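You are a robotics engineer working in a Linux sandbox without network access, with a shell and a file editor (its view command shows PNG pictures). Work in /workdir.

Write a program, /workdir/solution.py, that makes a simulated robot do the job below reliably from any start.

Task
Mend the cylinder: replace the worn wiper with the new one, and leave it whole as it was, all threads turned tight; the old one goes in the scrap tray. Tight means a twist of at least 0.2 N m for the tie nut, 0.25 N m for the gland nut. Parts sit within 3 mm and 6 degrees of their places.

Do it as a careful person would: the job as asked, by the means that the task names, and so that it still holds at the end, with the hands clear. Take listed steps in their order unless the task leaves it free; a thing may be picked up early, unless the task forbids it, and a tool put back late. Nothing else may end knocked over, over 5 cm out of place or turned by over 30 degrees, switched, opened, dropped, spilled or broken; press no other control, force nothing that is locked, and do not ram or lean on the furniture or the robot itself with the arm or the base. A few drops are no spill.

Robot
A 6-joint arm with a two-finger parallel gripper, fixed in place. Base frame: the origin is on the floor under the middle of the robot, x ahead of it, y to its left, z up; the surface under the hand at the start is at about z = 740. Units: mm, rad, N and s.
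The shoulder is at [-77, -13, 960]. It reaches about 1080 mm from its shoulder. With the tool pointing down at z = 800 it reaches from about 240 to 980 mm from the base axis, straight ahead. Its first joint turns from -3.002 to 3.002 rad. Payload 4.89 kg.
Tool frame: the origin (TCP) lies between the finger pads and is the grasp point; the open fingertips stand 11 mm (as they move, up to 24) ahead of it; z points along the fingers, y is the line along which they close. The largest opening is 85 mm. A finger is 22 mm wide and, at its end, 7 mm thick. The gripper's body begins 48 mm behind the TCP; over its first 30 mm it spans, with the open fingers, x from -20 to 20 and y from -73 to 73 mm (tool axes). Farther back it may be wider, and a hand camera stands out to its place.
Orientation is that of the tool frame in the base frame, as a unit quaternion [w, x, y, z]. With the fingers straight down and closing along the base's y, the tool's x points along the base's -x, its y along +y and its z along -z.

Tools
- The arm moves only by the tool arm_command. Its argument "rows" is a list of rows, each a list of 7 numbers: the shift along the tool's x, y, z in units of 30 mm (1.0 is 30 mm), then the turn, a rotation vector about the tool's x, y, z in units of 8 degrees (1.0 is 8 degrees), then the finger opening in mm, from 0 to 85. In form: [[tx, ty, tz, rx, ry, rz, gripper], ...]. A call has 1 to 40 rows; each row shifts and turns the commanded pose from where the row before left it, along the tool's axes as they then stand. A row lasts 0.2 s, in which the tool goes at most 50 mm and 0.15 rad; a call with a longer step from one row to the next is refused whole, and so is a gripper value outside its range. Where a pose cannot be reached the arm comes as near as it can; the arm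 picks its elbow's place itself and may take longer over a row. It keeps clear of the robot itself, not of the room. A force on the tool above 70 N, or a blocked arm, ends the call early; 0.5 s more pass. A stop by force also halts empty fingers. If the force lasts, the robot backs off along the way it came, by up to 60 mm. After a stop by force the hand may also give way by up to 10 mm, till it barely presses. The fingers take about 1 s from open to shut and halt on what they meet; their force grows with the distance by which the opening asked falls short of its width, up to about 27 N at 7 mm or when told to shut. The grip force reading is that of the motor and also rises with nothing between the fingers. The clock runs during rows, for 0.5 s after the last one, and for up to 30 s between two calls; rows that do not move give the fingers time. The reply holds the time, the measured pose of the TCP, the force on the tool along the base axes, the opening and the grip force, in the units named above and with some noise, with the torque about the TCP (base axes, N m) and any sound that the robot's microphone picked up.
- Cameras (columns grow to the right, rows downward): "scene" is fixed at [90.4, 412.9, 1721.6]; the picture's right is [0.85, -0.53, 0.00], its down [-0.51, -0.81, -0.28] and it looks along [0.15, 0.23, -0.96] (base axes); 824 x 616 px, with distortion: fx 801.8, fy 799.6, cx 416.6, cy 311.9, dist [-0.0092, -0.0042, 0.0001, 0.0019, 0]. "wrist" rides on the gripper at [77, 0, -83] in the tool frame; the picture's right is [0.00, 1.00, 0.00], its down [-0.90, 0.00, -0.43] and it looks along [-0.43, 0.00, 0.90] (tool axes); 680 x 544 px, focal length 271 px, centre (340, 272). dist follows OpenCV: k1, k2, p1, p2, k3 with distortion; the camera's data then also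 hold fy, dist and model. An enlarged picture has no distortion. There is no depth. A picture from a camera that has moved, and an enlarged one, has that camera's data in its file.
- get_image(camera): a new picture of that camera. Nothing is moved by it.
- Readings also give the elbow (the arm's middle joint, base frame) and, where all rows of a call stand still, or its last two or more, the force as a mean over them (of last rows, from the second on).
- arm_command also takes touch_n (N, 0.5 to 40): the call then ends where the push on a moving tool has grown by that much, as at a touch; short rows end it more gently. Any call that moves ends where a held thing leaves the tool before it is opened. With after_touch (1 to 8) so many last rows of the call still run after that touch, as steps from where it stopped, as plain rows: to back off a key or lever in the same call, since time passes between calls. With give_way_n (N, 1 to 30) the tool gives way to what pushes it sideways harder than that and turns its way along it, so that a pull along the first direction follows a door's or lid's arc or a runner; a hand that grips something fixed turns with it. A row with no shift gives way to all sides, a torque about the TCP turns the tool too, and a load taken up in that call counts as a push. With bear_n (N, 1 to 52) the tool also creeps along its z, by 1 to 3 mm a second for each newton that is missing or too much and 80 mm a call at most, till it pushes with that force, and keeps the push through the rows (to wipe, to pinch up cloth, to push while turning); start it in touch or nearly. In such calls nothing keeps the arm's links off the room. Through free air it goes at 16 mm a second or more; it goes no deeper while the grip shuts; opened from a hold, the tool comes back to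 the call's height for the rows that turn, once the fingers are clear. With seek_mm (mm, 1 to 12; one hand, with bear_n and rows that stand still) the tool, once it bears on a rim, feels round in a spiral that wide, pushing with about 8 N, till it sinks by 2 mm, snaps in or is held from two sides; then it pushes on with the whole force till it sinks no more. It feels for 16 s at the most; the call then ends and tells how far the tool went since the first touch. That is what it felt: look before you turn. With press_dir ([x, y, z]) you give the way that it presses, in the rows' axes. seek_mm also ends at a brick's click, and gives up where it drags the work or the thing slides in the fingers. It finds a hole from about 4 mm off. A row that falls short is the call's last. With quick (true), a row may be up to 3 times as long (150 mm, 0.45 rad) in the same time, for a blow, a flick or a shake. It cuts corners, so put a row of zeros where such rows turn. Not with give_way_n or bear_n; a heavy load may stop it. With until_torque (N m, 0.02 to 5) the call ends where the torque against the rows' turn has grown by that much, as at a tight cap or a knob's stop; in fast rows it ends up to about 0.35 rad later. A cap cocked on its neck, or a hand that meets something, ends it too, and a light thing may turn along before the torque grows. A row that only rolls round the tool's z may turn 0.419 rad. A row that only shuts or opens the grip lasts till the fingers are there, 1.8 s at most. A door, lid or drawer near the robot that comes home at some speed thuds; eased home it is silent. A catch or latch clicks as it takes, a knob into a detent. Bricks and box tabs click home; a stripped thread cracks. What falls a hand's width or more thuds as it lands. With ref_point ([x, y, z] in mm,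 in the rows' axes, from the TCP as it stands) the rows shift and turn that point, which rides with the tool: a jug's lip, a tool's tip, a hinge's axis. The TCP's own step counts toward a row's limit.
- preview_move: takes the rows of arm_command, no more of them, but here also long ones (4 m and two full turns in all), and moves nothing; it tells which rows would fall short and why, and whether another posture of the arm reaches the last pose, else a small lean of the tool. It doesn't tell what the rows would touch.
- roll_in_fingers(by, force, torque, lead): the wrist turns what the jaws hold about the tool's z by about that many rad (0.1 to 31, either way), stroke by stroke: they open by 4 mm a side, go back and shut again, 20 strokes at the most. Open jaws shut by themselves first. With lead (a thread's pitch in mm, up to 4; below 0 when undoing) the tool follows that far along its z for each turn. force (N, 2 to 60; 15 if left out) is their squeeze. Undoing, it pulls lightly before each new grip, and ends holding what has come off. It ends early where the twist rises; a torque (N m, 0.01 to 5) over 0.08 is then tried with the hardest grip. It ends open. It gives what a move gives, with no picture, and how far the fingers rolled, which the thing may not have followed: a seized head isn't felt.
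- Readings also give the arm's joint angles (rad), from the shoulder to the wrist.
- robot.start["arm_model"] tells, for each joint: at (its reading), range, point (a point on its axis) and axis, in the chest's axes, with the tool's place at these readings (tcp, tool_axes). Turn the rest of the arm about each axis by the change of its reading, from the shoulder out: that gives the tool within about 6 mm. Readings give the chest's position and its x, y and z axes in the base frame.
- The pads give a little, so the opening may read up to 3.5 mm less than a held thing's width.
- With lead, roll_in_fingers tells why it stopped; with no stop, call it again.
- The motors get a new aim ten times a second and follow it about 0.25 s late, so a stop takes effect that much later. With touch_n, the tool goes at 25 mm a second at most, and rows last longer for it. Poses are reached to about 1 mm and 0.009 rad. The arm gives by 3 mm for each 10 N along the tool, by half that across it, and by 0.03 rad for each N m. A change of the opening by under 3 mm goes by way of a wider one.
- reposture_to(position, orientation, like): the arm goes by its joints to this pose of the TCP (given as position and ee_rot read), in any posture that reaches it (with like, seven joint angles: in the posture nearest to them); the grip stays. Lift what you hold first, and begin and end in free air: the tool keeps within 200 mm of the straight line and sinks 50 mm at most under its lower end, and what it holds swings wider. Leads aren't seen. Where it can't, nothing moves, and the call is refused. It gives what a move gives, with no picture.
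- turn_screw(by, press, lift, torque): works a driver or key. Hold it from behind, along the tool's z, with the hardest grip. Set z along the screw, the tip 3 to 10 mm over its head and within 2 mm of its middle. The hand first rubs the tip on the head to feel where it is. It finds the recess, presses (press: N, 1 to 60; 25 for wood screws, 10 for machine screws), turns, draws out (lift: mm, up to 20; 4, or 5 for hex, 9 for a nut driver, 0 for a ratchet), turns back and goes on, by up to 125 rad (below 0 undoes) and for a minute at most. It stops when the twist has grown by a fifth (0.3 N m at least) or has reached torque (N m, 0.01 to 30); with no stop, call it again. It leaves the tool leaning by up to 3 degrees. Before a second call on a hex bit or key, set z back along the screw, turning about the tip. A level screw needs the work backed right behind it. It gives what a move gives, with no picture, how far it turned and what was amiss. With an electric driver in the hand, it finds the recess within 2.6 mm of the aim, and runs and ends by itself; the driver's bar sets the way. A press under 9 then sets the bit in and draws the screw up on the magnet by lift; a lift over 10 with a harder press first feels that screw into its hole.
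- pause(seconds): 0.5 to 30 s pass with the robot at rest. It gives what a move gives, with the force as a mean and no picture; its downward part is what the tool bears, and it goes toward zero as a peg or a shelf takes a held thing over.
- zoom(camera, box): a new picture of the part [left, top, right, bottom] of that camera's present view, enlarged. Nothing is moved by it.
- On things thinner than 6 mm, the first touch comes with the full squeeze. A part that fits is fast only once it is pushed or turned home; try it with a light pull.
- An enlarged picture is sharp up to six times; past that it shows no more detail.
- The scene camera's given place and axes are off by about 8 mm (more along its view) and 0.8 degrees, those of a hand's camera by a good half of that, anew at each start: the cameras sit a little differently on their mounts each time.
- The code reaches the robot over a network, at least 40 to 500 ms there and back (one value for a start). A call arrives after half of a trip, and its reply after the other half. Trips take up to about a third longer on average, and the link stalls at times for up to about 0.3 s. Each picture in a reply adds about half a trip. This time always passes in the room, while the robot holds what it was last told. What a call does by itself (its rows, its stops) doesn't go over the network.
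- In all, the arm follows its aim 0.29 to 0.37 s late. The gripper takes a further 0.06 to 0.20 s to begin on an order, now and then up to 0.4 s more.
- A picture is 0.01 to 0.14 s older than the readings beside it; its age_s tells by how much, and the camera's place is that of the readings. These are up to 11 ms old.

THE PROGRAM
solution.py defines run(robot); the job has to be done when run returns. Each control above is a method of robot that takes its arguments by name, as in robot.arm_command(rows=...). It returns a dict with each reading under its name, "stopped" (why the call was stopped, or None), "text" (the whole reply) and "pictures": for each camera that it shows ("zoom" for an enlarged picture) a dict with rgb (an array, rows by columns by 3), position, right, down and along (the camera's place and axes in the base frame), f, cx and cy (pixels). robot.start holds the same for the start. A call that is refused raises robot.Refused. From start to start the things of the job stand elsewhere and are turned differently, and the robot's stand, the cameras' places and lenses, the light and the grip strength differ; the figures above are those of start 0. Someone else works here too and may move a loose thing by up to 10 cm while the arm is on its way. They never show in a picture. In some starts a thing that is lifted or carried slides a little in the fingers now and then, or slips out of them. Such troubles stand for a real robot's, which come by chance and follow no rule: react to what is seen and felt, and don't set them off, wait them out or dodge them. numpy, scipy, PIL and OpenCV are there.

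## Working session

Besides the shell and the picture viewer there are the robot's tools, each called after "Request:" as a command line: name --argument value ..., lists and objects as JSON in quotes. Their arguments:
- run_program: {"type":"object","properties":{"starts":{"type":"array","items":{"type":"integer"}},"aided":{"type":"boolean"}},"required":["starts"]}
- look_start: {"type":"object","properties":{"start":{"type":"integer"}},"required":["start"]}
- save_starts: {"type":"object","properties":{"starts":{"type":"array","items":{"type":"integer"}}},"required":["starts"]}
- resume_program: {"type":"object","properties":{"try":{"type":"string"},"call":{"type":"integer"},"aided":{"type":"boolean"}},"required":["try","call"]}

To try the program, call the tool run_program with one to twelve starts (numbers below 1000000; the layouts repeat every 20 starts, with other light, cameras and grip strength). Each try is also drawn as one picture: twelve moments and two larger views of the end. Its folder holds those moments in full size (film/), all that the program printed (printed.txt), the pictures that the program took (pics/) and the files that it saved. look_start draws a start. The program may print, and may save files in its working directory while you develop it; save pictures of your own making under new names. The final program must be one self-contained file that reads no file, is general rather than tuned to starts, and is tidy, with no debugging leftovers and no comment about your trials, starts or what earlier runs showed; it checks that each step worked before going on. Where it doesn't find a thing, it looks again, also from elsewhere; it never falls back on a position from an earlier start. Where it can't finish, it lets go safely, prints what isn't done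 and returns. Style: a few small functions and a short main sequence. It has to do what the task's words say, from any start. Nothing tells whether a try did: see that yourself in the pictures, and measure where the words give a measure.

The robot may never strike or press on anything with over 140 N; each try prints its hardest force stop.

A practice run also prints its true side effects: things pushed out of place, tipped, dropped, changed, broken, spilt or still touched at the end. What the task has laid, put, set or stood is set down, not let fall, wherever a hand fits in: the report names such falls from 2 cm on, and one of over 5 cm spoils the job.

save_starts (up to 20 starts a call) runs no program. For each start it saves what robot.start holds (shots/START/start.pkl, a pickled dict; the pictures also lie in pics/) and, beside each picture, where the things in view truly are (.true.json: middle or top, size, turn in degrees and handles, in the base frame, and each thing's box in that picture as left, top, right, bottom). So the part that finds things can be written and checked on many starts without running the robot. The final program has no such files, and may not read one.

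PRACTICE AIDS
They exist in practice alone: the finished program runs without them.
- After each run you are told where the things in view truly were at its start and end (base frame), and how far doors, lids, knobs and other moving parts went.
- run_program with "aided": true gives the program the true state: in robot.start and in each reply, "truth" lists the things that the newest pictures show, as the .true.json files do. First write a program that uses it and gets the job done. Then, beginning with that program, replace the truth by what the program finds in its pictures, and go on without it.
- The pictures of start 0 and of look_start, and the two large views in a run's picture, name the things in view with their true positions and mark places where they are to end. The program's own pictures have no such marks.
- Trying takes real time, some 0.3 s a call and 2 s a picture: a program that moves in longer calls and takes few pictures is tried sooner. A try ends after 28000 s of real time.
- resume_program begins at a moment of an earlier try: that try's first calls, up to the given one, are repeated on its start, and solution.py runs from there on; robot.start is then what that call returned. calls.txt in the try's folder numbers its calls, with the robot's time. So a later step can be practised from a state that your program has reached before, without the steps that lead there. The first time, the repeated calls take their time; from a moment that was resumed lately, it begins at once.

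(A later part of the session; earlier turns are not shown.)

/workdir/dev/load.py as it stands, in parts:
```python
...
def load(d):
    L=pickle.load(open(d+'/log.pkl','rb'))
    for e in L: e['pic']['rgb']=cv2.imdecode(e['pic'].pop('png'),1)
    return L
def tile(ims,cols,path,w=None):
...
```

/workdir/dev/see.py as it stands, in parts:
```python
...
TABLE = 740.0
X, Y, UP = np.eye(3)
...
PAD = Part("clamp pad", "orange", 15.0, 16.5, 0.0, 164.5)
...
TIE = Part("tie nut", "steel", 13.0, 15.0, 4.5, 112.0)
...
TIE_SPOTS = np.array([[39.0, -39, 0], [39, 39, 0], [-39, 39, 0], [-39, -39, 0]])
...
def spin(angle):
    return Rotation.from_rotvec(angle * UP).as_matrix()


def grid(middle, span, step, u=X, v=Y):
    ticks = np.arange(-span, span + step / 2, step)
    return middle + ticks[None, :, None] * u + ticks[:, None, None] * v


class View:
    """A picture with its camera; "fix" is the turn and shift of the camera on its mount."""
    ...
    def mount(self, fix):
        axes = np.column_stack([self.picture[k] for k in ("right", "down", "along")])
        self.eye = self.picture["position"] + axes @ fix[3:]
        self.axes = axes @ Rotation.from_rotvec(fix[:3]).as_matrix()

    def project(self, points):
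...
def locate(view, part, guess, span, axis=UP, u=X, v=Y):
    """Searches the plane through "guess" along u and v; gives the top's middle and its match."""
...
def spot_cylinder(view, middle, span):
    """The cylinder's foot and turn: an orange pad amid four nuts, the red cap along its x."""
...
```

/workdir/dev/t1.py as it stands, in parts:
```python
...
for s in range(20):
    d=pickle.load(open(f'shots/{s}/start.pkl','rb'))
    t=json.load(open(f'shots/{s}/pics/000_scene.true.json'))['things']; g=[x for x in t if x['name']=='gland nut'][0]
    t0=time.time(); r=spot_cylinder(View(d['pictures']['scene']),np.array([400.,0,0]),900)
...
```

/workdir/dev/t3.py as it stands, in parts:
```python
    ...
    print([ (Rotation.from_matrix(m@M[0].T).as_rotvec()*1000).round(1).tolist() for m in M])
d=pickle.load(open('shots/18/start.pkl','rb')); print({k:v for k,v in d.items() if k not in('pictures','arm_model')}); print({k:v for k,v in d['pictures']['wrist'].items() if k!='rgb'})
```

```bash
cd /workdir; cat > dev/t4.py <<'E'
import sys,time,json; sys.path.insert(0,'dev')
from see import *; from load import *
np.set_printoptions(precision=2,suppress=True,linewidth=200)
MARKS=[(TIE,s) for s in TIE_SPOTS]+[(PAD,np.zeros(3))]
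def calibrate(views,foot,yaw):
    state=np.r_[np.zeros(6),foot,yaw]
    def tops(state): return [state[6:9]+spin(state[9])@spot+part.seat*UP for part,spot in MARKS]
    def misfit(state):
        for v in views: v.mount(state[:6])
        t=tops(state)
        e=[(v.project(t[k])-px)*200/v.picture['f'] for v,k,px in seen]
        return np.r_[np.concatenate(e),state[:3]*50,state[3:6]*.01,(state[8]-TABLE)*.1]
    for span in (13.5,3,1.5):
        seen=[]
        for v in views:
            for k,top in enumerate(tops(state)):
                top,score=locate(v,MARKS[k][0],top,span)
                if score>.5: seen.append((v,k,v.project(top),))
        r=least_squares(misfit,state,loss='soft_l1',f_scale=.3,x_scale='jac'); state=r.x
        e=misfit(state)
    print('   ',span,len(seen),np.sqrt((e**2).mean()).round(2),np.abs(e).max().round(2),np.degrees(state[:3]),state[3:])
    if DBG: print(np.linalg.norm(e[:60].reshape(6,5,2),axis=2))
    return state
DBG=1
T={1:(671.75,417.2),4:(707.1,381.8),9:(720,-180),13:(601.04,417.2),16:(720,-230),18:(707.1,311.1)}
for s in (1,4,9,13,16,18):
    L=load(f'runs/009_start{s}')
    g=[x for x in L[0]['truth'] if x['name']=='gland nut'][0]
    r=spot_cylinder(View(L[0]['pic']),np.array(g['centre']),200)
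    e=L[0]; M=e['R'].T@np.column_stack([e['pic'][k] for k in ('right','down','along')]+[np.array(e['pic']['position'])-e['p']])
    for e in L:
        W=e['R']@M
        e['pic'].update(right=W[:,0],down=W[:,1],along=W[:,2],position=W[:,3]+e['p'])
    st=calibrate([View(e['pic']) for e in L[1:]],r[0],r[1])
    print(s,st[6:8]-T[s],np.degrees(st[9]))
E
python3 dev/t4.py
```

```text
    1.5 30 0.36 1.65 [ 0.1  -0.03 -0.02] [  0.06  -4.37   2.52 671.48 417.33 740.23   5.51]
[[0.48 0.28 0.29 0.39 0.37]
 [0.25 0.11 0.1  0.22 0.22]
 [0.15 0.19 0.16 0.06 0.85]
 [0.07 0.23 0.19 0.24 1.74]
 [0.07 0.19 0.27 0.11 1.35]
 [0.43 0.5  0.35 0.42 1.07]]
1 [-0.27  0.13] 315.4266430798575
    1.5 30 0.3 1.35 [-0.13 -0.08 -0.08] [  4.14   6.08   5.13 707.13 381.88 740.28   5.5 ]
[[0.06 0.13 0.08 0.34 0.42]
 [0.09 0.14 0.13 0.11 0.74]
 [0.69 0.1  0.17 0.07 0.35]
 [0.15 0.24 0.22 0.3  0.87]
 [0.15 0.18 0.16 0.33 1.12]
 [0.19 0.34 0.25 0.3  1.35]]
4 [0.03 0.08] 315.30070827755316
    1.5 30 0.28 1.22 [0.24 0.03 0.03] [   0.62    3.12    1.57  719.76 -180.35  739.86    4.71]
[[0.3  0.22 0.13 0.07 0.45]
 [0.1  0.13 0.08 0.12 0.1 ]
 [0.09 0.04 0.1  0.06 0.25]
 [0.05 0.17 0.06 0.06 1.41]
 [0.23 0.24 0.19 0.25 1.22]
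 [0.34 0.29 0.1  0.31 0.89]]
9 [-0.24 -0.35] 269.9750514253341
    1.5 30 0.29 1.15 [-0.   -0.12 -0.11] [  4.4    1.13   1.15 600.96 417.2  739.8    5.5 ]
[[0.05 0.08 0.14 0.06 0.25]
 [0.18 0.23 0.25 0.12 0.28]
 [0.09 0.1  0.18 0.08 0.1 ]
 [0.4  0.55 0.4  0.4  0.58]
 [0.3  0.12 0.09 0.3  1.4 ]
 [0.41 0.42 0.27 0.38 1.09]]
13 [-0.08 -0.  ] 314.96935429222765
    1.5 30 0.37 1.34 [ 0.57 -0.02 -0.06] [   4.17   -1.33    6.42  720.03 -230.28  740.1     4.71]
[[0.25 0.17 0.24 0.28 0.61]
 [0.08 0.18 0.1  0.11 1.03]
 [0.02 0.02 0.14 0.12 0.87]
 [0.28 0.21 0.23 0.3  1.53]
 [0.16 0.2  0.18 0.13 1.45]
 [0.23 0.37 0.31 0.28 1.07]]
16 [ 0.03 -0.28] 269.7840932978537
    1.5 30 0.21 0.89 [0.27 0.09 0.02] [  4.68   0.16 -14.51 707.05 311.24 739.76   5.51]
[[0.12 0.12 0.21 0.16 0.34]
 [0.13 0.04 0.19 0.22 0.29]
 [0.11 0.1  0.07 0.09 0.1 ]
 [0.12 0.25 0.37 0.25 0.53]
 [0.05 0.2  0.02 0.03 1.03]
 [0.24 0.14 0.16 0.22 0.79]]
18 [-0.05  0.14] 315.43299403723245
```

```bash
cd /workdir; cat > dev/t5.py <<'E'
exec(open('dev/t4.py').read().split("DBG=1")[0])
DBG=0
MARKS=MARKS[:4]
ims=[]
for s in (4,13,18):
    L=load(f'runs/009_start{s}')
    g=[x for x in L[0]['truth'] if x['name']=='gland nut'][0]
    r=spot_cylinder(View(L[0]['pic']),np.array(g['centre']),200)
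    e=L[0]; M=e['R'].T@np.column_stack([e['pic'][k] for k in ('right','down','along')]+[np.array(e['pic']['position'])-e['p']])
    for e in L:
        W=e['R']@M
        e['pic'].update(right=W[:,0],down=W[:,1],along=W[:,2],position=W[:,3]+e['p'])
    V=[View(e['pic']) for e in L[1:]]
    st=calibrate(V,r[0],r[1]); foot=st[6:9]
    for v in (V[1],V[4]):
        v.mount(st[:6]); K=3
        im=cv2.resize(v.picture['rgb'],None,fx=K,fy=K,interpolation=cv2.INTER_CUBIC)
        a=np.linspace(0,2*np.pi,60)[:,None]
        for rad,z,col in ((15,164.5,(0,255,0)),(15,148,(0,255,255)),(23,135,(255,0,255))):
            for px in v.project(foot+z*UP+rad*(np.cos(a)*X+np.sin(a)*Y))*K:
                cv2.circle(im,(int(px[0]),int(px[1])),1,col,-1)
        c=(v.project(foot+150*UP)*K).astype(int); ims.append(im[c[1]-350:c[1]+300,c[0]-320:c[0]+320])
tile(ims,3,'v/a.png')
E
python3 dev/t5.py
```

```text
    1.5 24 0.14 0.56 [-0.24 -0.03 -0.04] [  3.92   5.53   5.43 707.18 381.9  740.14   5.5 ]
    1.5 24 0.14 0.42 [-0.13 -0.1  -0.08] [  4.35   0.64   1.07 600.9  417.24 739.99   5.5 ]
    1.5 24 0.1 0.28 [0.15 0.1  0.04] [  4.67  -0.36 -14.35 707.04 311.26 739.81   5.51]
```

View /workdir/v/a.png

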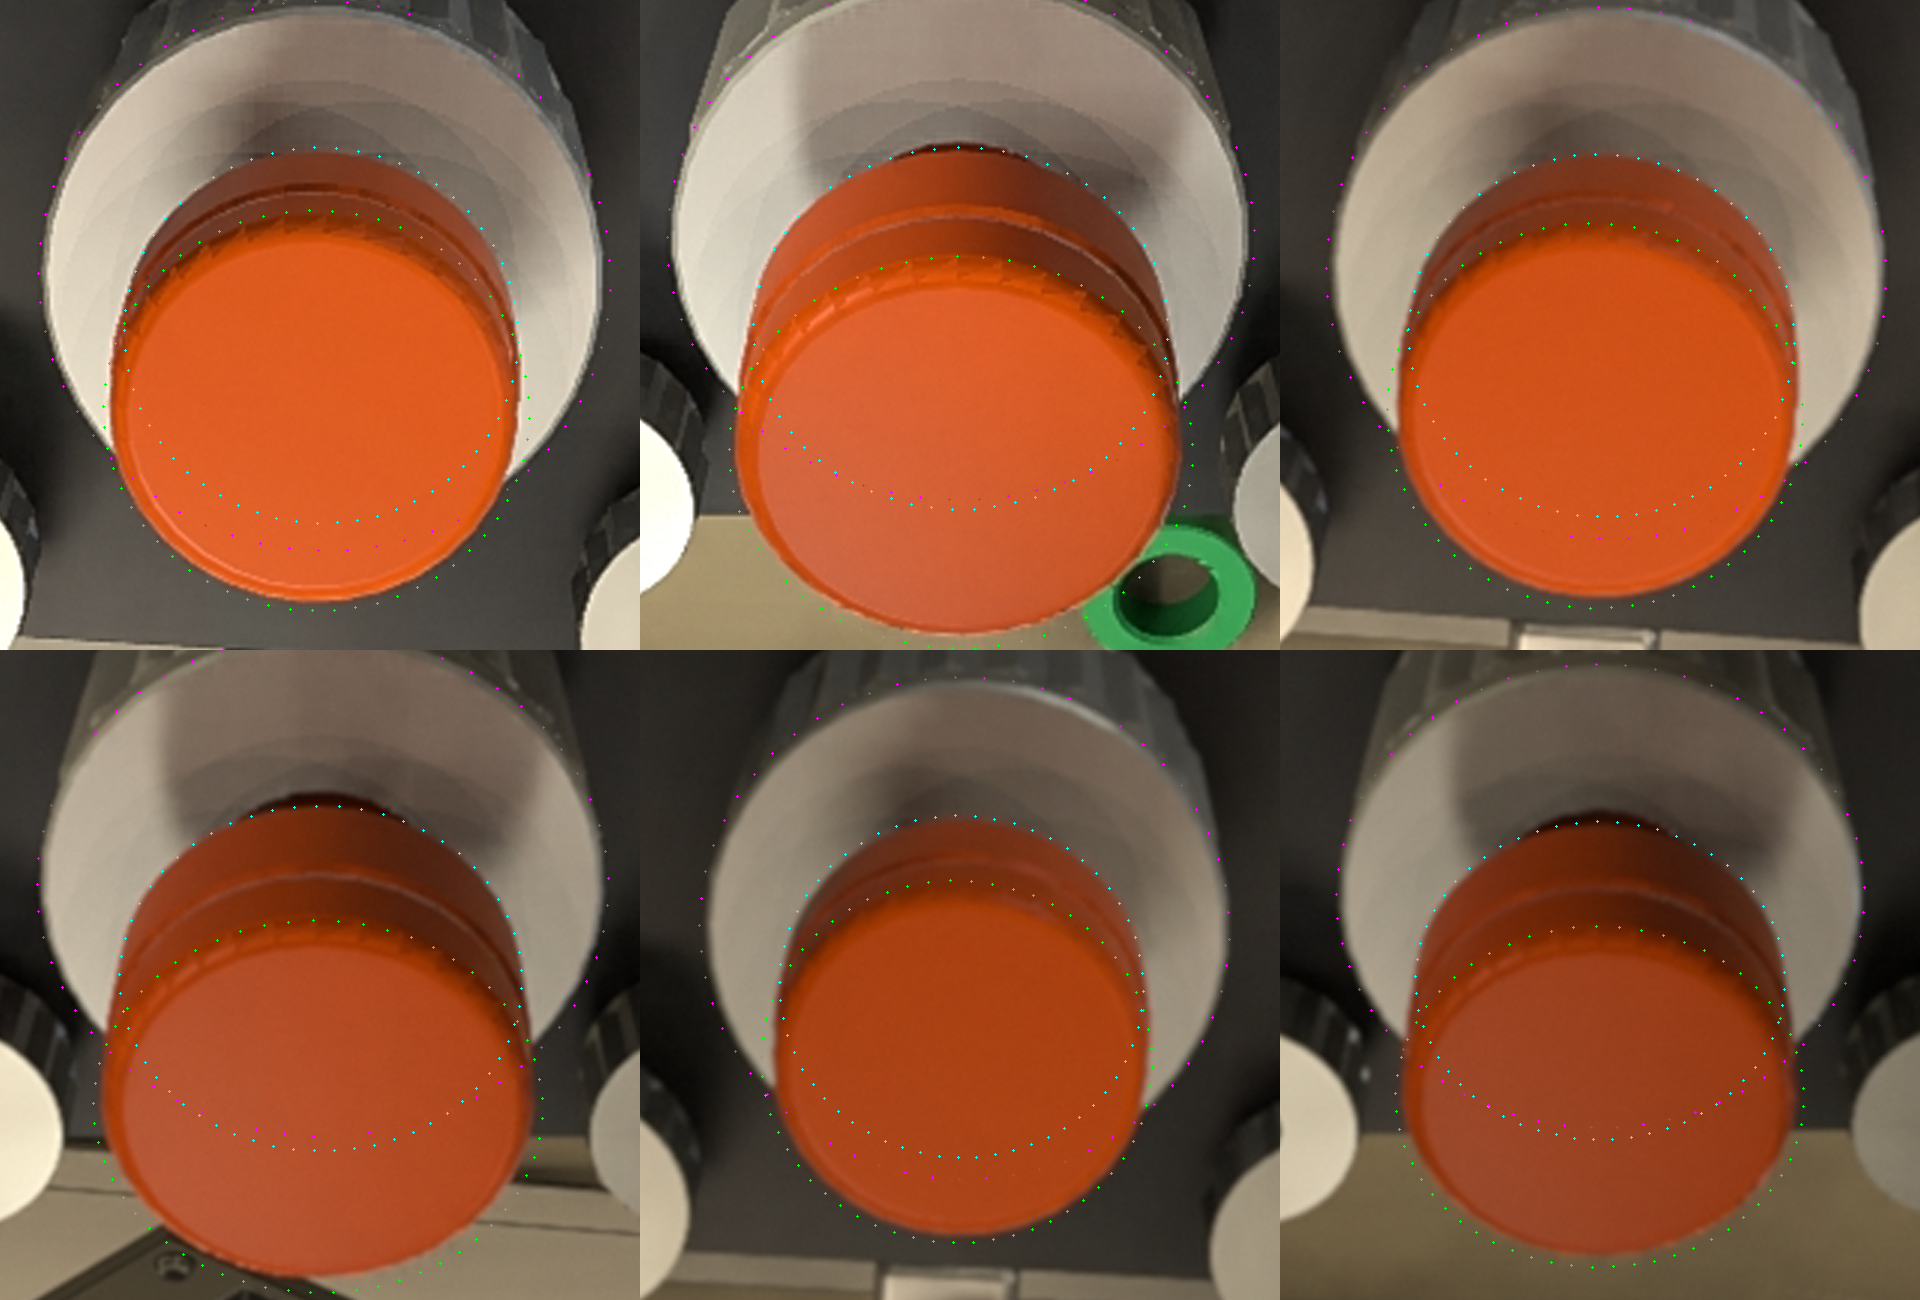

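```bash
cd /workdir; grep -h -m3 "joints allow" runs/012_start4/printed.txt runs/006_start0/printed.txt | cut -c1-400; grep -ho "stopped[^/|]*" runs/*/printed.txt | sort | uniq -c | sort -rn | head; grep -h "touch" runs/006_start0/printed.txt | cut -c1-500; head -5 runs/006_start0/calls.txt; python3 - <<'E'
import sys,json; sys.path.insert(0,'dev')
from see import *; from load import *
d=pickle.load(open('shots/0/start.pkl','rb')); print(d['arm_model'])
ims=[]
for s in range(20):
    d=pickle.load(open(f'shots/{s}/start.pkl','rb'))
    t=json.load(open(f'shots/{s}/pics/000_scene.true.json'))['things']; g=[x for x in t if x['name']=='gland nut'][0]
    v=View(d['pictures']['scene']); S=spin(np.radians(g['yaw']))
    P=grid(np.array([*g['centre'][:2],740.]),500,2.7,S[:,0],-S[:,1])
    im=cv2.remap(d['pictures']['scene']['rgb'],v.project(P).astype(np.float32),None,cv2.INTER_LINEAR)
    cv2.circle(im,(185,185),int(200/2.7),(0,255,255),1); cv2.putText(im,str(s),(5,20),0,.7,(255,255,0),2)
    ims.append(im)
tile(ims,5,'v/a.png')
E
```

```text
      2 stopped: the twist at the wrist rose to the torque asked for
      1 stopped: it has come off its thread and is still held
      1 stopped', 'text', 'taken', 'truth', 'pictures'])
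      1 stopped', 'text', 'clock', 'position', 'ee_rot', 'force', 'moment', 'grip_width', 'grip_force', 'joint angles', 'elbow', "joints allow a turn about the tool's z of", 'chest position', 'chest axes', 'truth', 'pictures']) dict_keys([])
      1 stopped in row 7: the force on the tool changed by as much as was asked; the commanded pose now lies on the row's line, as far along as the tool got 
      1 stopped in row 7: the force on the tool changed by as much as was asked; the commanded pose now lies on the row's line, as far along as the tool got
      1 stopped in row 6: the force on the tool changed by as much as was asked; the commanded pose now lies on the row's line, as far along as the tool got 
      1 stopped in row 6: the force on the tool changed by as much as was asked; the commanded pose now lies on the row's line, as far along as the tool got
      1 stopped in row 5: the force on the tool changed by as much as was asked; the commanded pose now lies on the row's line, as far along as the tool got 
      1 stopped in row 5: the force on the tool changed by as much as was asked; the commanded pose now lies on the row's line, as far along as the tool got
touch t 310.9 p [316.4 517.6 768.7] e [0. 0. 0.] yaw 90.2 z [-3.  3.] F [0.4, 0.1, 1.2] M [0.0, -0.01, 0.03] w 29.0 26.2 stopped in row 6: the force on the tool changed by as much as was asked; the commanded pose now lies on the row's line, as far along as the tool got | stopped in row 6: the force on the tool changed by as much as was asked; the commanded pose now lies on the row's line, as far along as the tool got
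touch t 344.0 p [280.9 670.5 894.1] e [0. 0. 0.] yaw 90.2 z [-4. -4.] F [-1.4, -3.6, -0.5] M [-0.06, 0.03, 0.02] w 28.7 26.9 stopped in row 15: the force on the tool changed by as much as was asked; the commanded pose now lies on the row's line, as far along as the tool got | stopped in row 15: the force on the tool changed by as much as was asked; the commanded pose now lies on the row's line, as far along as the tool got
touch t 380.6 p [280.5 669.9 886.3] e [0. 0. 0.] yaw 90.1 z [-6.  6.] F [0.4, -0.3, -0.2] M [0.01, 0.06, 0.0] w 46.1 26.6 stopped in row 21: the force on the tool changed by as much as was asked; the commanded pose now lies on the row's line, as far along as the tool got | stopped in row 21: the force on the tool changed by as much as was asked; the commanded pose now lies on the row's line, as far along as the tool got
1 3.2 s arm_command
2 4.5 s arm_command
3 7.3 s pause
4 8.2 s arm_command
5 9.2 s arm_command
{'at': [1.66714, -0.09477, 0.0, 1.84097, 1.74498, 1.56957, 1.66644], 'range': [[-2.96706, 2.96706], [-1.65806, 1.95477], [0.0, 0.0], [0.03491, 2.86234], [-1.15192, 4.76475], [-2.96706, 2.96706], [-3.05433, 3.05433]], 'point': [[60.0, 0.0, 0.0], [-77.4, -13.3, 0.0], [-77.4, -13.3, 0.0], [56.9, -40.7, 423.1], [19.8, 343.5, 354.7], [-106.6, 331.2, 354.7], [-116.3, 430.7, 254.6]], 'axis': [[0.0, 0.0, 1.0], [-0.9954, -0.0962, 0.0], [0.0, 0.0, 0.0], [-0.9954, -0.0962, 0.0], [0.9954, 0.0962, 0.0], [0.0962, -0.9954, 0.0012], [-0.0011, -0.0013, -1.0]], 'slides': [False, False, False, False, False, False, False], 'tcp': [-116.5, 430.5, 112.5], 'tool_axes': [[-1.0, -0.0006, 0.0011], [-0.0006, 1.0, -0.0013], [-0.0011, -0.0013, -1.0]]}
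```

View /workdir/v/a.png

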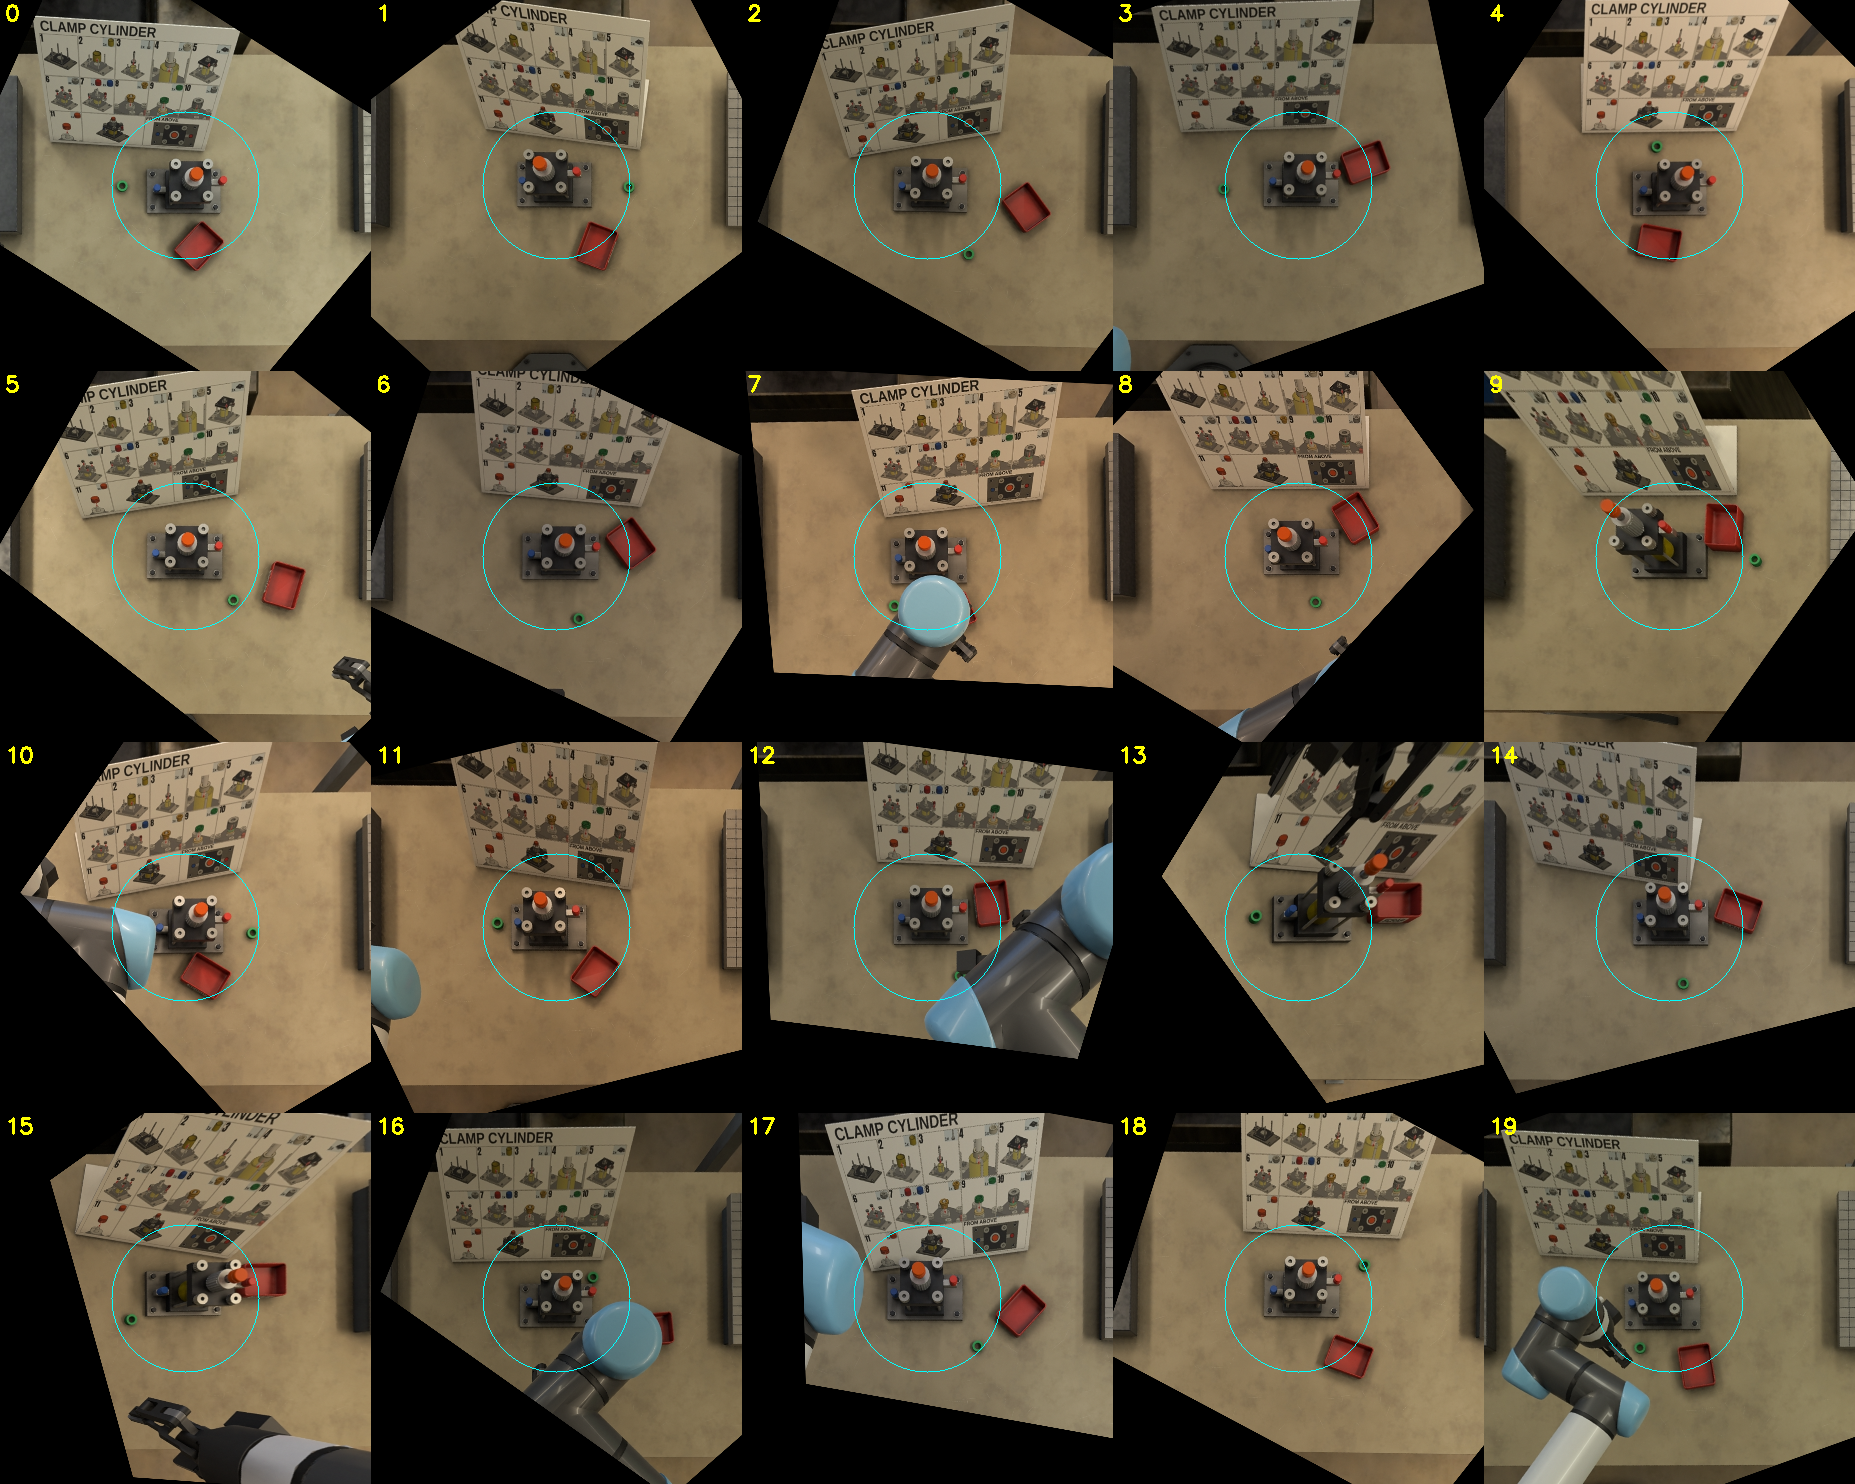

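```bash
cd /workdir; for r in 012_start4 012_start18; do echo $r; cut -c1-150 runs/$r/printed.txt; done; cut -c1-170 runs/008_start0/printed.txt | head -60
```

```text
012_start4
0 0 [0.17, 0.13, 0.14] -7.0 [-0.3, 0.6, 0.6] 
0 1 [0.21, 0.22, 0.2] -14.0 [-0.6, -0.3, 0.1] 
0 2 [0.24, 0.3, 0.28] -19.0 [0.4, 0.1, 0.1] 
0 3 [0.35, 0.32, 0.3] -23.0 [0.7, -0.3, 0.0] 
0 4 [0.42, 0.48, 0.41] -28.0 [-0.7, -1.0, -0.9] 
0 5 [0.09, 0.33, 0.41] -28.0 [0.4, 0.2, 0.1] 
0 6 [-0.08, 0.27, 0.39] -29.0 [1.2, -3.5, 1.8] 
0 7 [-0.01, 0.3, 0.52] -29.0 [-0.4, -0.6, -0.1] 
end -29.0
1 0 [0.14, 0.07, 0.05] -8.0 [-3.7, 2.9, -0.2] 
1 1 [0.2, 0.09, 0.06] -13.0 [0.0, -0.6, 0.5] 
1 2 [0.08, 0.08, 0.11] -13.0 [3.9, 0.7, 1.0] 
1 3 [0.07, 0.05, -0.01] -13.0 [1.0, -0.4, 0.2] 
1 4 [-0.06, -0.07, -0.04] -13.0 [0.8, -0.3, -0.7] 
1 5 [0.27, 0.09, 0.04] -15.0 [-0.9, 1.0, 1.3] 
1 6 [0.31, 0.18, 0.04] -19.0 [1.0, 0.0, -0.3] 
1 7 [0.41, 0.24, 0.16] -24.0 [-1.3, 0.2, 0.1] 
end -24.0
2 0 [0.15, 0.01, 0.0, -0.05] 0.0 [2.5, 3.3, 2.7] 
2 1 [0.28, 0.36, 0.37, 0.46] -16.0 [-0.6, 0.0, 1.2] 
2 2 [0.41, 0.31, 0.3, 0.25] -19.0 [0.1, 0.4, 0.9] 
2 3 [0.73, 1.23, 1.6, 1.52] -19.0 [-4.1, 24.9, 0.0] heard: pop
2 4 [1.15, 0.63, 0.69, 0.03] -20.0 [5.2, 13.8, 6.0] 
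2 5 [0.06, 0.08, 0.04, 0.02] -20.0 [1.3, 1.7, 6.8] 
2 6 [-0.06, 0.25, 0.42, 0.32] -21.0 [2.0, 0.2, 3.3] 
2 7 [0.3, 0.17, 0.11, 0.1] -21.0 [-1.7, 7.6, 4.2] 
end -21.0
3 0 [0.04] 0.0 [-5.0, 10.2, 2.4] 
3 1 [0.1] 0.0 [-2.0, 7.8, 0.3] 
3 2 [0.14] 0.0 [-0.9, 7.9, -0.1] 
3 3 [0.1] 0.0 [-2.4, 7.4, 1.5] 
3 4 [0.14] 0.0 [-1.4, 8.0, 0.2] 
3 5 [0.17] 0.0 [-3.6, 7.6, 1.6] 
3 6 [0.03] 0.0 [-1.6, 8.2, -1.3] 
3 7 [0.17] 0.0 [-2.7, 7.3, 2.7] 
end 0.0
012_start18
0 0 [0.14, 0.18, 0.19] -10.0 [-0.3, 2.8, 0.2] 
0 1 [0.28, 0.19, 0.36] -20.0 [-1.3, -1.1, 0.4] 
0 2 [0.42, 0.41, 0.51] -29.0 [-3.8, -3.0, 1.7] 
0 3 [0.02, 0.27, 0.59] -30.0 [0.4, 0.8, -0.3] 
0 4 [-0.13, 0.17, 0.5] -30.0 [0.2, -1.2, 0.3] 
0 5 [-0.06, 0.06, 0.44] -31.0 [0.1, 2.0, 2.7] 
0 6 [-0.09, 0.08, 0.42] -31.0 [-0.8, 0.1, 0.2] 
0 7 [-0.08, 0.08, 0.39] -31.0 [-0.1, 4.1, 1.0] 
end -31.0
1 0 [0.18, 0.04, 0.06] -8.0 [5.6, 1.7, 0.3] 
1 1 [0.26, 0.08, 0.09] -16.0 [-1.8, 2.8, 2.1] 
1 2 [0.27, 0.17, 0.01] -20.0 [4.5, -1.5, -0.2] 
1 3 [0.22, 0.15, 0.01] -21.0 [3.7, 0.3, -0.4] 
1 4 [0.1, 0.03, -0.09] -21.0 [1.6, 0.1, 0.4] 
1 5 [0.0, -0.15, -0.09] -20.0 [0.5, 0.9, 2.5] 
1 6 [0.22, 0.1, 0.07] -20.0 [0.0, 0.6, 0.1] 
1 7 [0.42, 0.13, 0.15] -24.0 [-0.6, -1.3, 0.0] 
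end -24.0
2 0 [0.2, 0.14, 0.03, -0.1] -2.0 [0.5, -3.4, 1.5] 
2 1 [0.26, 0.32, 0.37, 0.49] -16.0 [-2.8, -1.4, 0.2] 
2 2 [0.55, 0.54, 0.49, 0.45] -25.0 [0.6, 0.0, 0.7] 
2 3 [0.99, 1.58, 1.85, 1.83] -25.0 [-5.1, 21.9, 1.0] heard: pop
2 4 [1.03, 0.14, 0.67, 0.59] -28.0 [0.4, 18.6, 8.1] 
2 5 [0.72, 0.14, 0.07, 0.01] -29.0 [6.3, 11.9, 5.7] 
2 6 [-0.02, -0.07, -0.14, 0.42] -29.0 [-0.2, 2.7, 7.1] 
2 7 [0.51, 0.42, 0.43, 0.3] -30.0 [-3.9, 5.7, 5.6] 
end -30.0
3 0 [-0.03] 0.0 [-4.1, 6.4, 6.8] 
3 1 [0.26] 0.0 [-0.6, 7.1, 0.2] 
3 2 [0.08] 0.0 [-2.2, 7.3, -0.6] 
3 3 [0.19] 0.0 [-2.6, 8.4, 0.1] 
3 4 [-0.03] 0.0 [-1.7, 8.1, -1.2] 
3 5 [0.11] 0.0 [-2.0, 8.8, 0.1] 
3 6 [-0.06] 0.0 [-0.8, 7.8, -0.5] 
3 7 [0.22] 0.0 [-1.5, 8.2, 0.9] 
end 0.0
inc t 489.4 p [279.8 671.1 885.8] e [ 0.1 -0.3  0. ] yaw 99.4 z [2. 9.] F [2.8, 1.9, 0.3] M [0.1, -0.19, 0.44] w 45.3 26.0  | mean force: [2.71, 1.61, -0.26]
inc t 490.9 p [279.9 671.8 885.8] e [0.2 0.4 0. ] yaw 96.0 z [1. 4.] F [4.0, 0.6, 0.6] M [-0.03, -0.12, 0.48] w 45.6 26.5  | mean force: [3.61, 0.64, 0.1]
inc t 492.4 p [280.  671.2 885.8] e [ 0.3 -0.2  0. ] yaw 92.8 z [3. 6.] F [2.2, 0.9, 0.4] M [-0.01, -0.06, 0.42] w 46.2 26.5  | mean force: [2.68, 1.04, 0.11]
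   T gland nut [280.0, 670.0, 859.0] yaw 111.0 tilt 0 [46.0, 46.0, 32.0] [843.0, 875.0]
inc t 494.2 p [280.1 671.6 885.9] e [0.4 0.2 0.1] yaw 88.9 z [0. 6.] F [5.5, 2.4, -0.4] M [0.05, 0.08, 0.25] w 46.2 27.0  | mean force: [4.7, 1.37, 0.26]
inc t 495.7 p [280.1 670.9 885.9] e [ 0.4 -0.5  0.1] yaw 85.5 z [6. 5.] F [3.2, 0.7, 0.5] M [0.0, 0.2, 0.24] w 46.2 26.8  | mean force: [2.76, 0.44, -0.09]
inc t 497.1 p [280.2 671.4 886. ] e [0.5 0.  0.2] yaw 81.8 z [2. 1.] F [5.6, 1.3, 0.5] M [0.06, 0.07, 0.08] w 45.6 25.9  | mean force: [5.44, 1.43, 0.47]
   T gland nut [280.0, 670.0, 859.0] yaw 111.0 tilt 0 [46.0, 46.0, 32.0] [843.0, 875.0]
inc t 499.0 p [280.3 671.8 885.9] e [0.6 0.4 0.1] yaw 78.3 z [3. 5.] F [4.5, 0.3, -0.7] M [0.04, -0.25, 0.31] w 45.2 25.8  | mean force: [4.96, 1.06, -0.06]
inc t 500.4 p [280.2 671.2 885.9] e [ 0.5 -0.2  0.1] yaw 75.5 z [ 1. -2.] F [5.8, -1.1, 0.5] M [0.02, -0.05, 0.34] w 45.2 25.8  | mean force: [4.77, -0.2, 0.33]
inc t 501.9 p [280.5 671.4 886. ] e [0.8 0.  0.2] yaw 72.2 z [-4.  5.] F [1.5, -0.2, -0.4] M [0.04, 0.0, 0.58] w 45.7 26.8  | mean force: [1.9, 0.45, 0.45]
   T gland nut [280.0, 670.0, 859.0] yaw 110.0 tilt 0 [46.0, 46.0, 32.0] [843.0, 875.0]
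inc t 503.8 p [280.5 671.2 885.9] e [ 0.8 -0.2  0.1] yaw 68.6 z [1. 3.] F [3.0, 0.1, -0.6] M [0.12, -0.01, 0.4] w 46.3 26.9  | mean force: [3.43, -0.28, -0.08]
inc t 505.2 p [280.3 670.9 886. ] e [ 0.6 -0.5  0.2] yaw 64.9 z [5. 3.] F [3.3, -0.6, -0.1] M [0.04, -0.01, 0.38] w 46.3 26.7  | mean force: [3.6, -0.51, 0.15]
inc t 506.6 p [280.6 671.2 886. ] e [ 0.9 -0.2  0.2] yaw 61.2 z [-1.  2.] F [2.6, -0.7, -0.4] M [0.07, 0.1, 0.21] w 46.3 26.3  | mean force: [2.95, -0.78, 0.05]
   T gland nut [280.0, 670.0, 859.0] yaw 110.0 tilt 0 [46.0, 46.0, 32.0] [843.0, 875.0]
inc t 508.5 p [280.4 670.6 886.1] e [ 0.7 -0.8  0.3] yaw 57.6 z [2. 1.] F [3.5, -0.4, 1.1] M [0.0, 0.02, 0.1] w 45.6 26.0  | mean force: [3.08, -1.06, 1.62]
inc t 510.0 p [280.7 670.8 886.1] e [ 1.  -0.6  0.3] yaw 54.5 z [3. 4.] F [4.5, -2.6, 0.3] M [-0.13, -0.22, 0.35] w 45.2 26.0  | mean force: [4.66, -3.39, 0.32]
inc t 511.5 p [281.3 671.8 885.9] e [1.6 0.4 0.1] yaw 51.3 z [7. 3.] F [6.4, -2.4, 2.3] M [-0.15, -0.18, 0.48] w 45.2 26.2  | mean force: [5.85, -2.06, 1.37]
   T gland nut [280.0, 670.0, 859.0] yaw 110.0 tilt 0 [46.0, 46.0, 32.0] [843.0, 875.0]
inc t 513.4 p [281.2 671.4 885.7] e [ 1.5  0.  -0.1] yaw 48.0 z [6. 7.] F [6.6, -2.6, 0.6] M [-0.14, -0.18, 0.53] w 45.8 27.0  | mean force: [5.61, -2.15, 1.74]
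inc t 514.8 p [281.4 671.4 885.7] e [ 1.7  0.  -0.1] yaw 44.2 z [4. 2.] F [4.6, -0.1, 0.3] M [0.03, -0.08, 0.33] w 45.9 27.0  | mean force: [5.63, -1.47, 0.15]
inc t 516.2 p [281.  670.6 885.6] e [ 1.3 -0.8 -0.2] yaw 40.7 z [3. 3.] F [4.3, -3.4, 0.5] M [-0.02, -0.02, 0.31] w 45.9 26.9  | mean force: [4.59, -3.03, -0.17]
   T gland nut [280.0, 670.0, 859.0] yaw 109.0 tilt 0 [46.0, 46.0, 32.0] [843.0, 875.0]
inc t 518.1 p [281.2 670.7 885.6] e [ 1.5 -0.7 -0.2] yaw 37.3 z [1. 3.] F [4.4, -3.5, 0.7] M [-0.13, -0.14, 0.28] w 45.9 26.7  | mean force: [5.0, -3.43, 0.11]
inc t 519.6 p [281.1 670.5 885.6] e [ 1.4 -0.9 -0.2] yaw 33.4 z [-1.  2.] F [3.7, -2.7, -0.1] M [-0.19, -0.16, 0.16] w 45.7 26.0  | mean force: [3.96, -3.83, 0.37]
inc t 521.0 p [281.  670.4 885.6] e [ 1.3 -1.  -0.2] yaw 30.5 z [-1.  2.] F [3.5, -2.4, 0.9] M [-0.15, -0.08, 0.24] w 45.1 25.5  | mean force: [2.16, -2.03, 0.29]
   T gland nut [280.0, 670.0, 859.0] yaw 109.0 tilt 0 [46.0, 46.0, 32.0] [843.0, 875.0]
inc t 522.9 p [280.9 670.3 885.6] e [ 1.2 -1.1 -0.2] yaw 27.4 z [2. 0.] F [2.7, -3.0, 0.5] M [0.05, 0.02, 0.44] w 45.1 26.4  | mean force: [2.33, -1.9, 0.33]
regrip t 526.2 p [280.6 670.1 885.9] e [ 0.9 -1.3  0.1] yaw 26.4 z [-7.  3.] F [1.5, -4.8, 1.1] M [-0.18, 0.05, 0.02] w 45.6 26.3  | mean force: [0.79, -3.31, 0.39]
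roll t 534.8 p [280.2 669.9 885.9] e [ 0.5 -1.5  0.1] yaw -59.2 z [-2.  4.] F [0.3, -0.4, -0.5] M [0.0, -0.02, 0.01] w 67.5 0.0  | mean force: [0.01, 0.03, -0.05] / finge
   T gland nut [280.0, 670.0, 859.0] yaw 108.0 tilt 0 [46.0, 46.0, 32.0] [843.0, 875.0]
roll t 551.9 p [280.1 670.3 886.4] e [ 0.4 -1.1  0.6] yaw -84.1 z [-0.  3.] F [-0.4, 0.5, 0.3] M [0.01, 0.0, 0.01] w 67.5 0.0  | mean force: [0.17, -0.11, -0.03] / finger
   T gland nut [280.0, 670.0, 859.0] yaw 107.0 tilt 0 [46.0, 46.0, 32.0] [843.0, 875.0]
roll t 576.1 p [279.8 670.  886.7] e [ 0.1 -1.4  0.9] yaw -49.4 z [-1.  7.] F [-0.4, 0.4, 0.8] M [0.0, -0.01, 0.01] w 68.3 0.0  | mean force: [-0.01, 0.26, 0.14] / finger
   T gland nut [280.0, 670.0, 859.0] yaw 107.0 tilt 0 [46.0, 46.0, 32.0] [843.0, 875.0]
roll t 592.3 p [280.  669.7 887.2] e [ 0.3 -1.7  1.4] yaw -74.5 z [4. 9.] F [0.2, 0.2, 0.4] M [-0.01, -0.02, -0.03] w 68.3 0.1  | mean force: [0.15, -0.01, 0.08] / finger
   T gland nut [280.0, 670.0, 859.0] yaw 106.0 tilt 0 [46.0, 46.0, 32.0] [843.0, 875.0]
```

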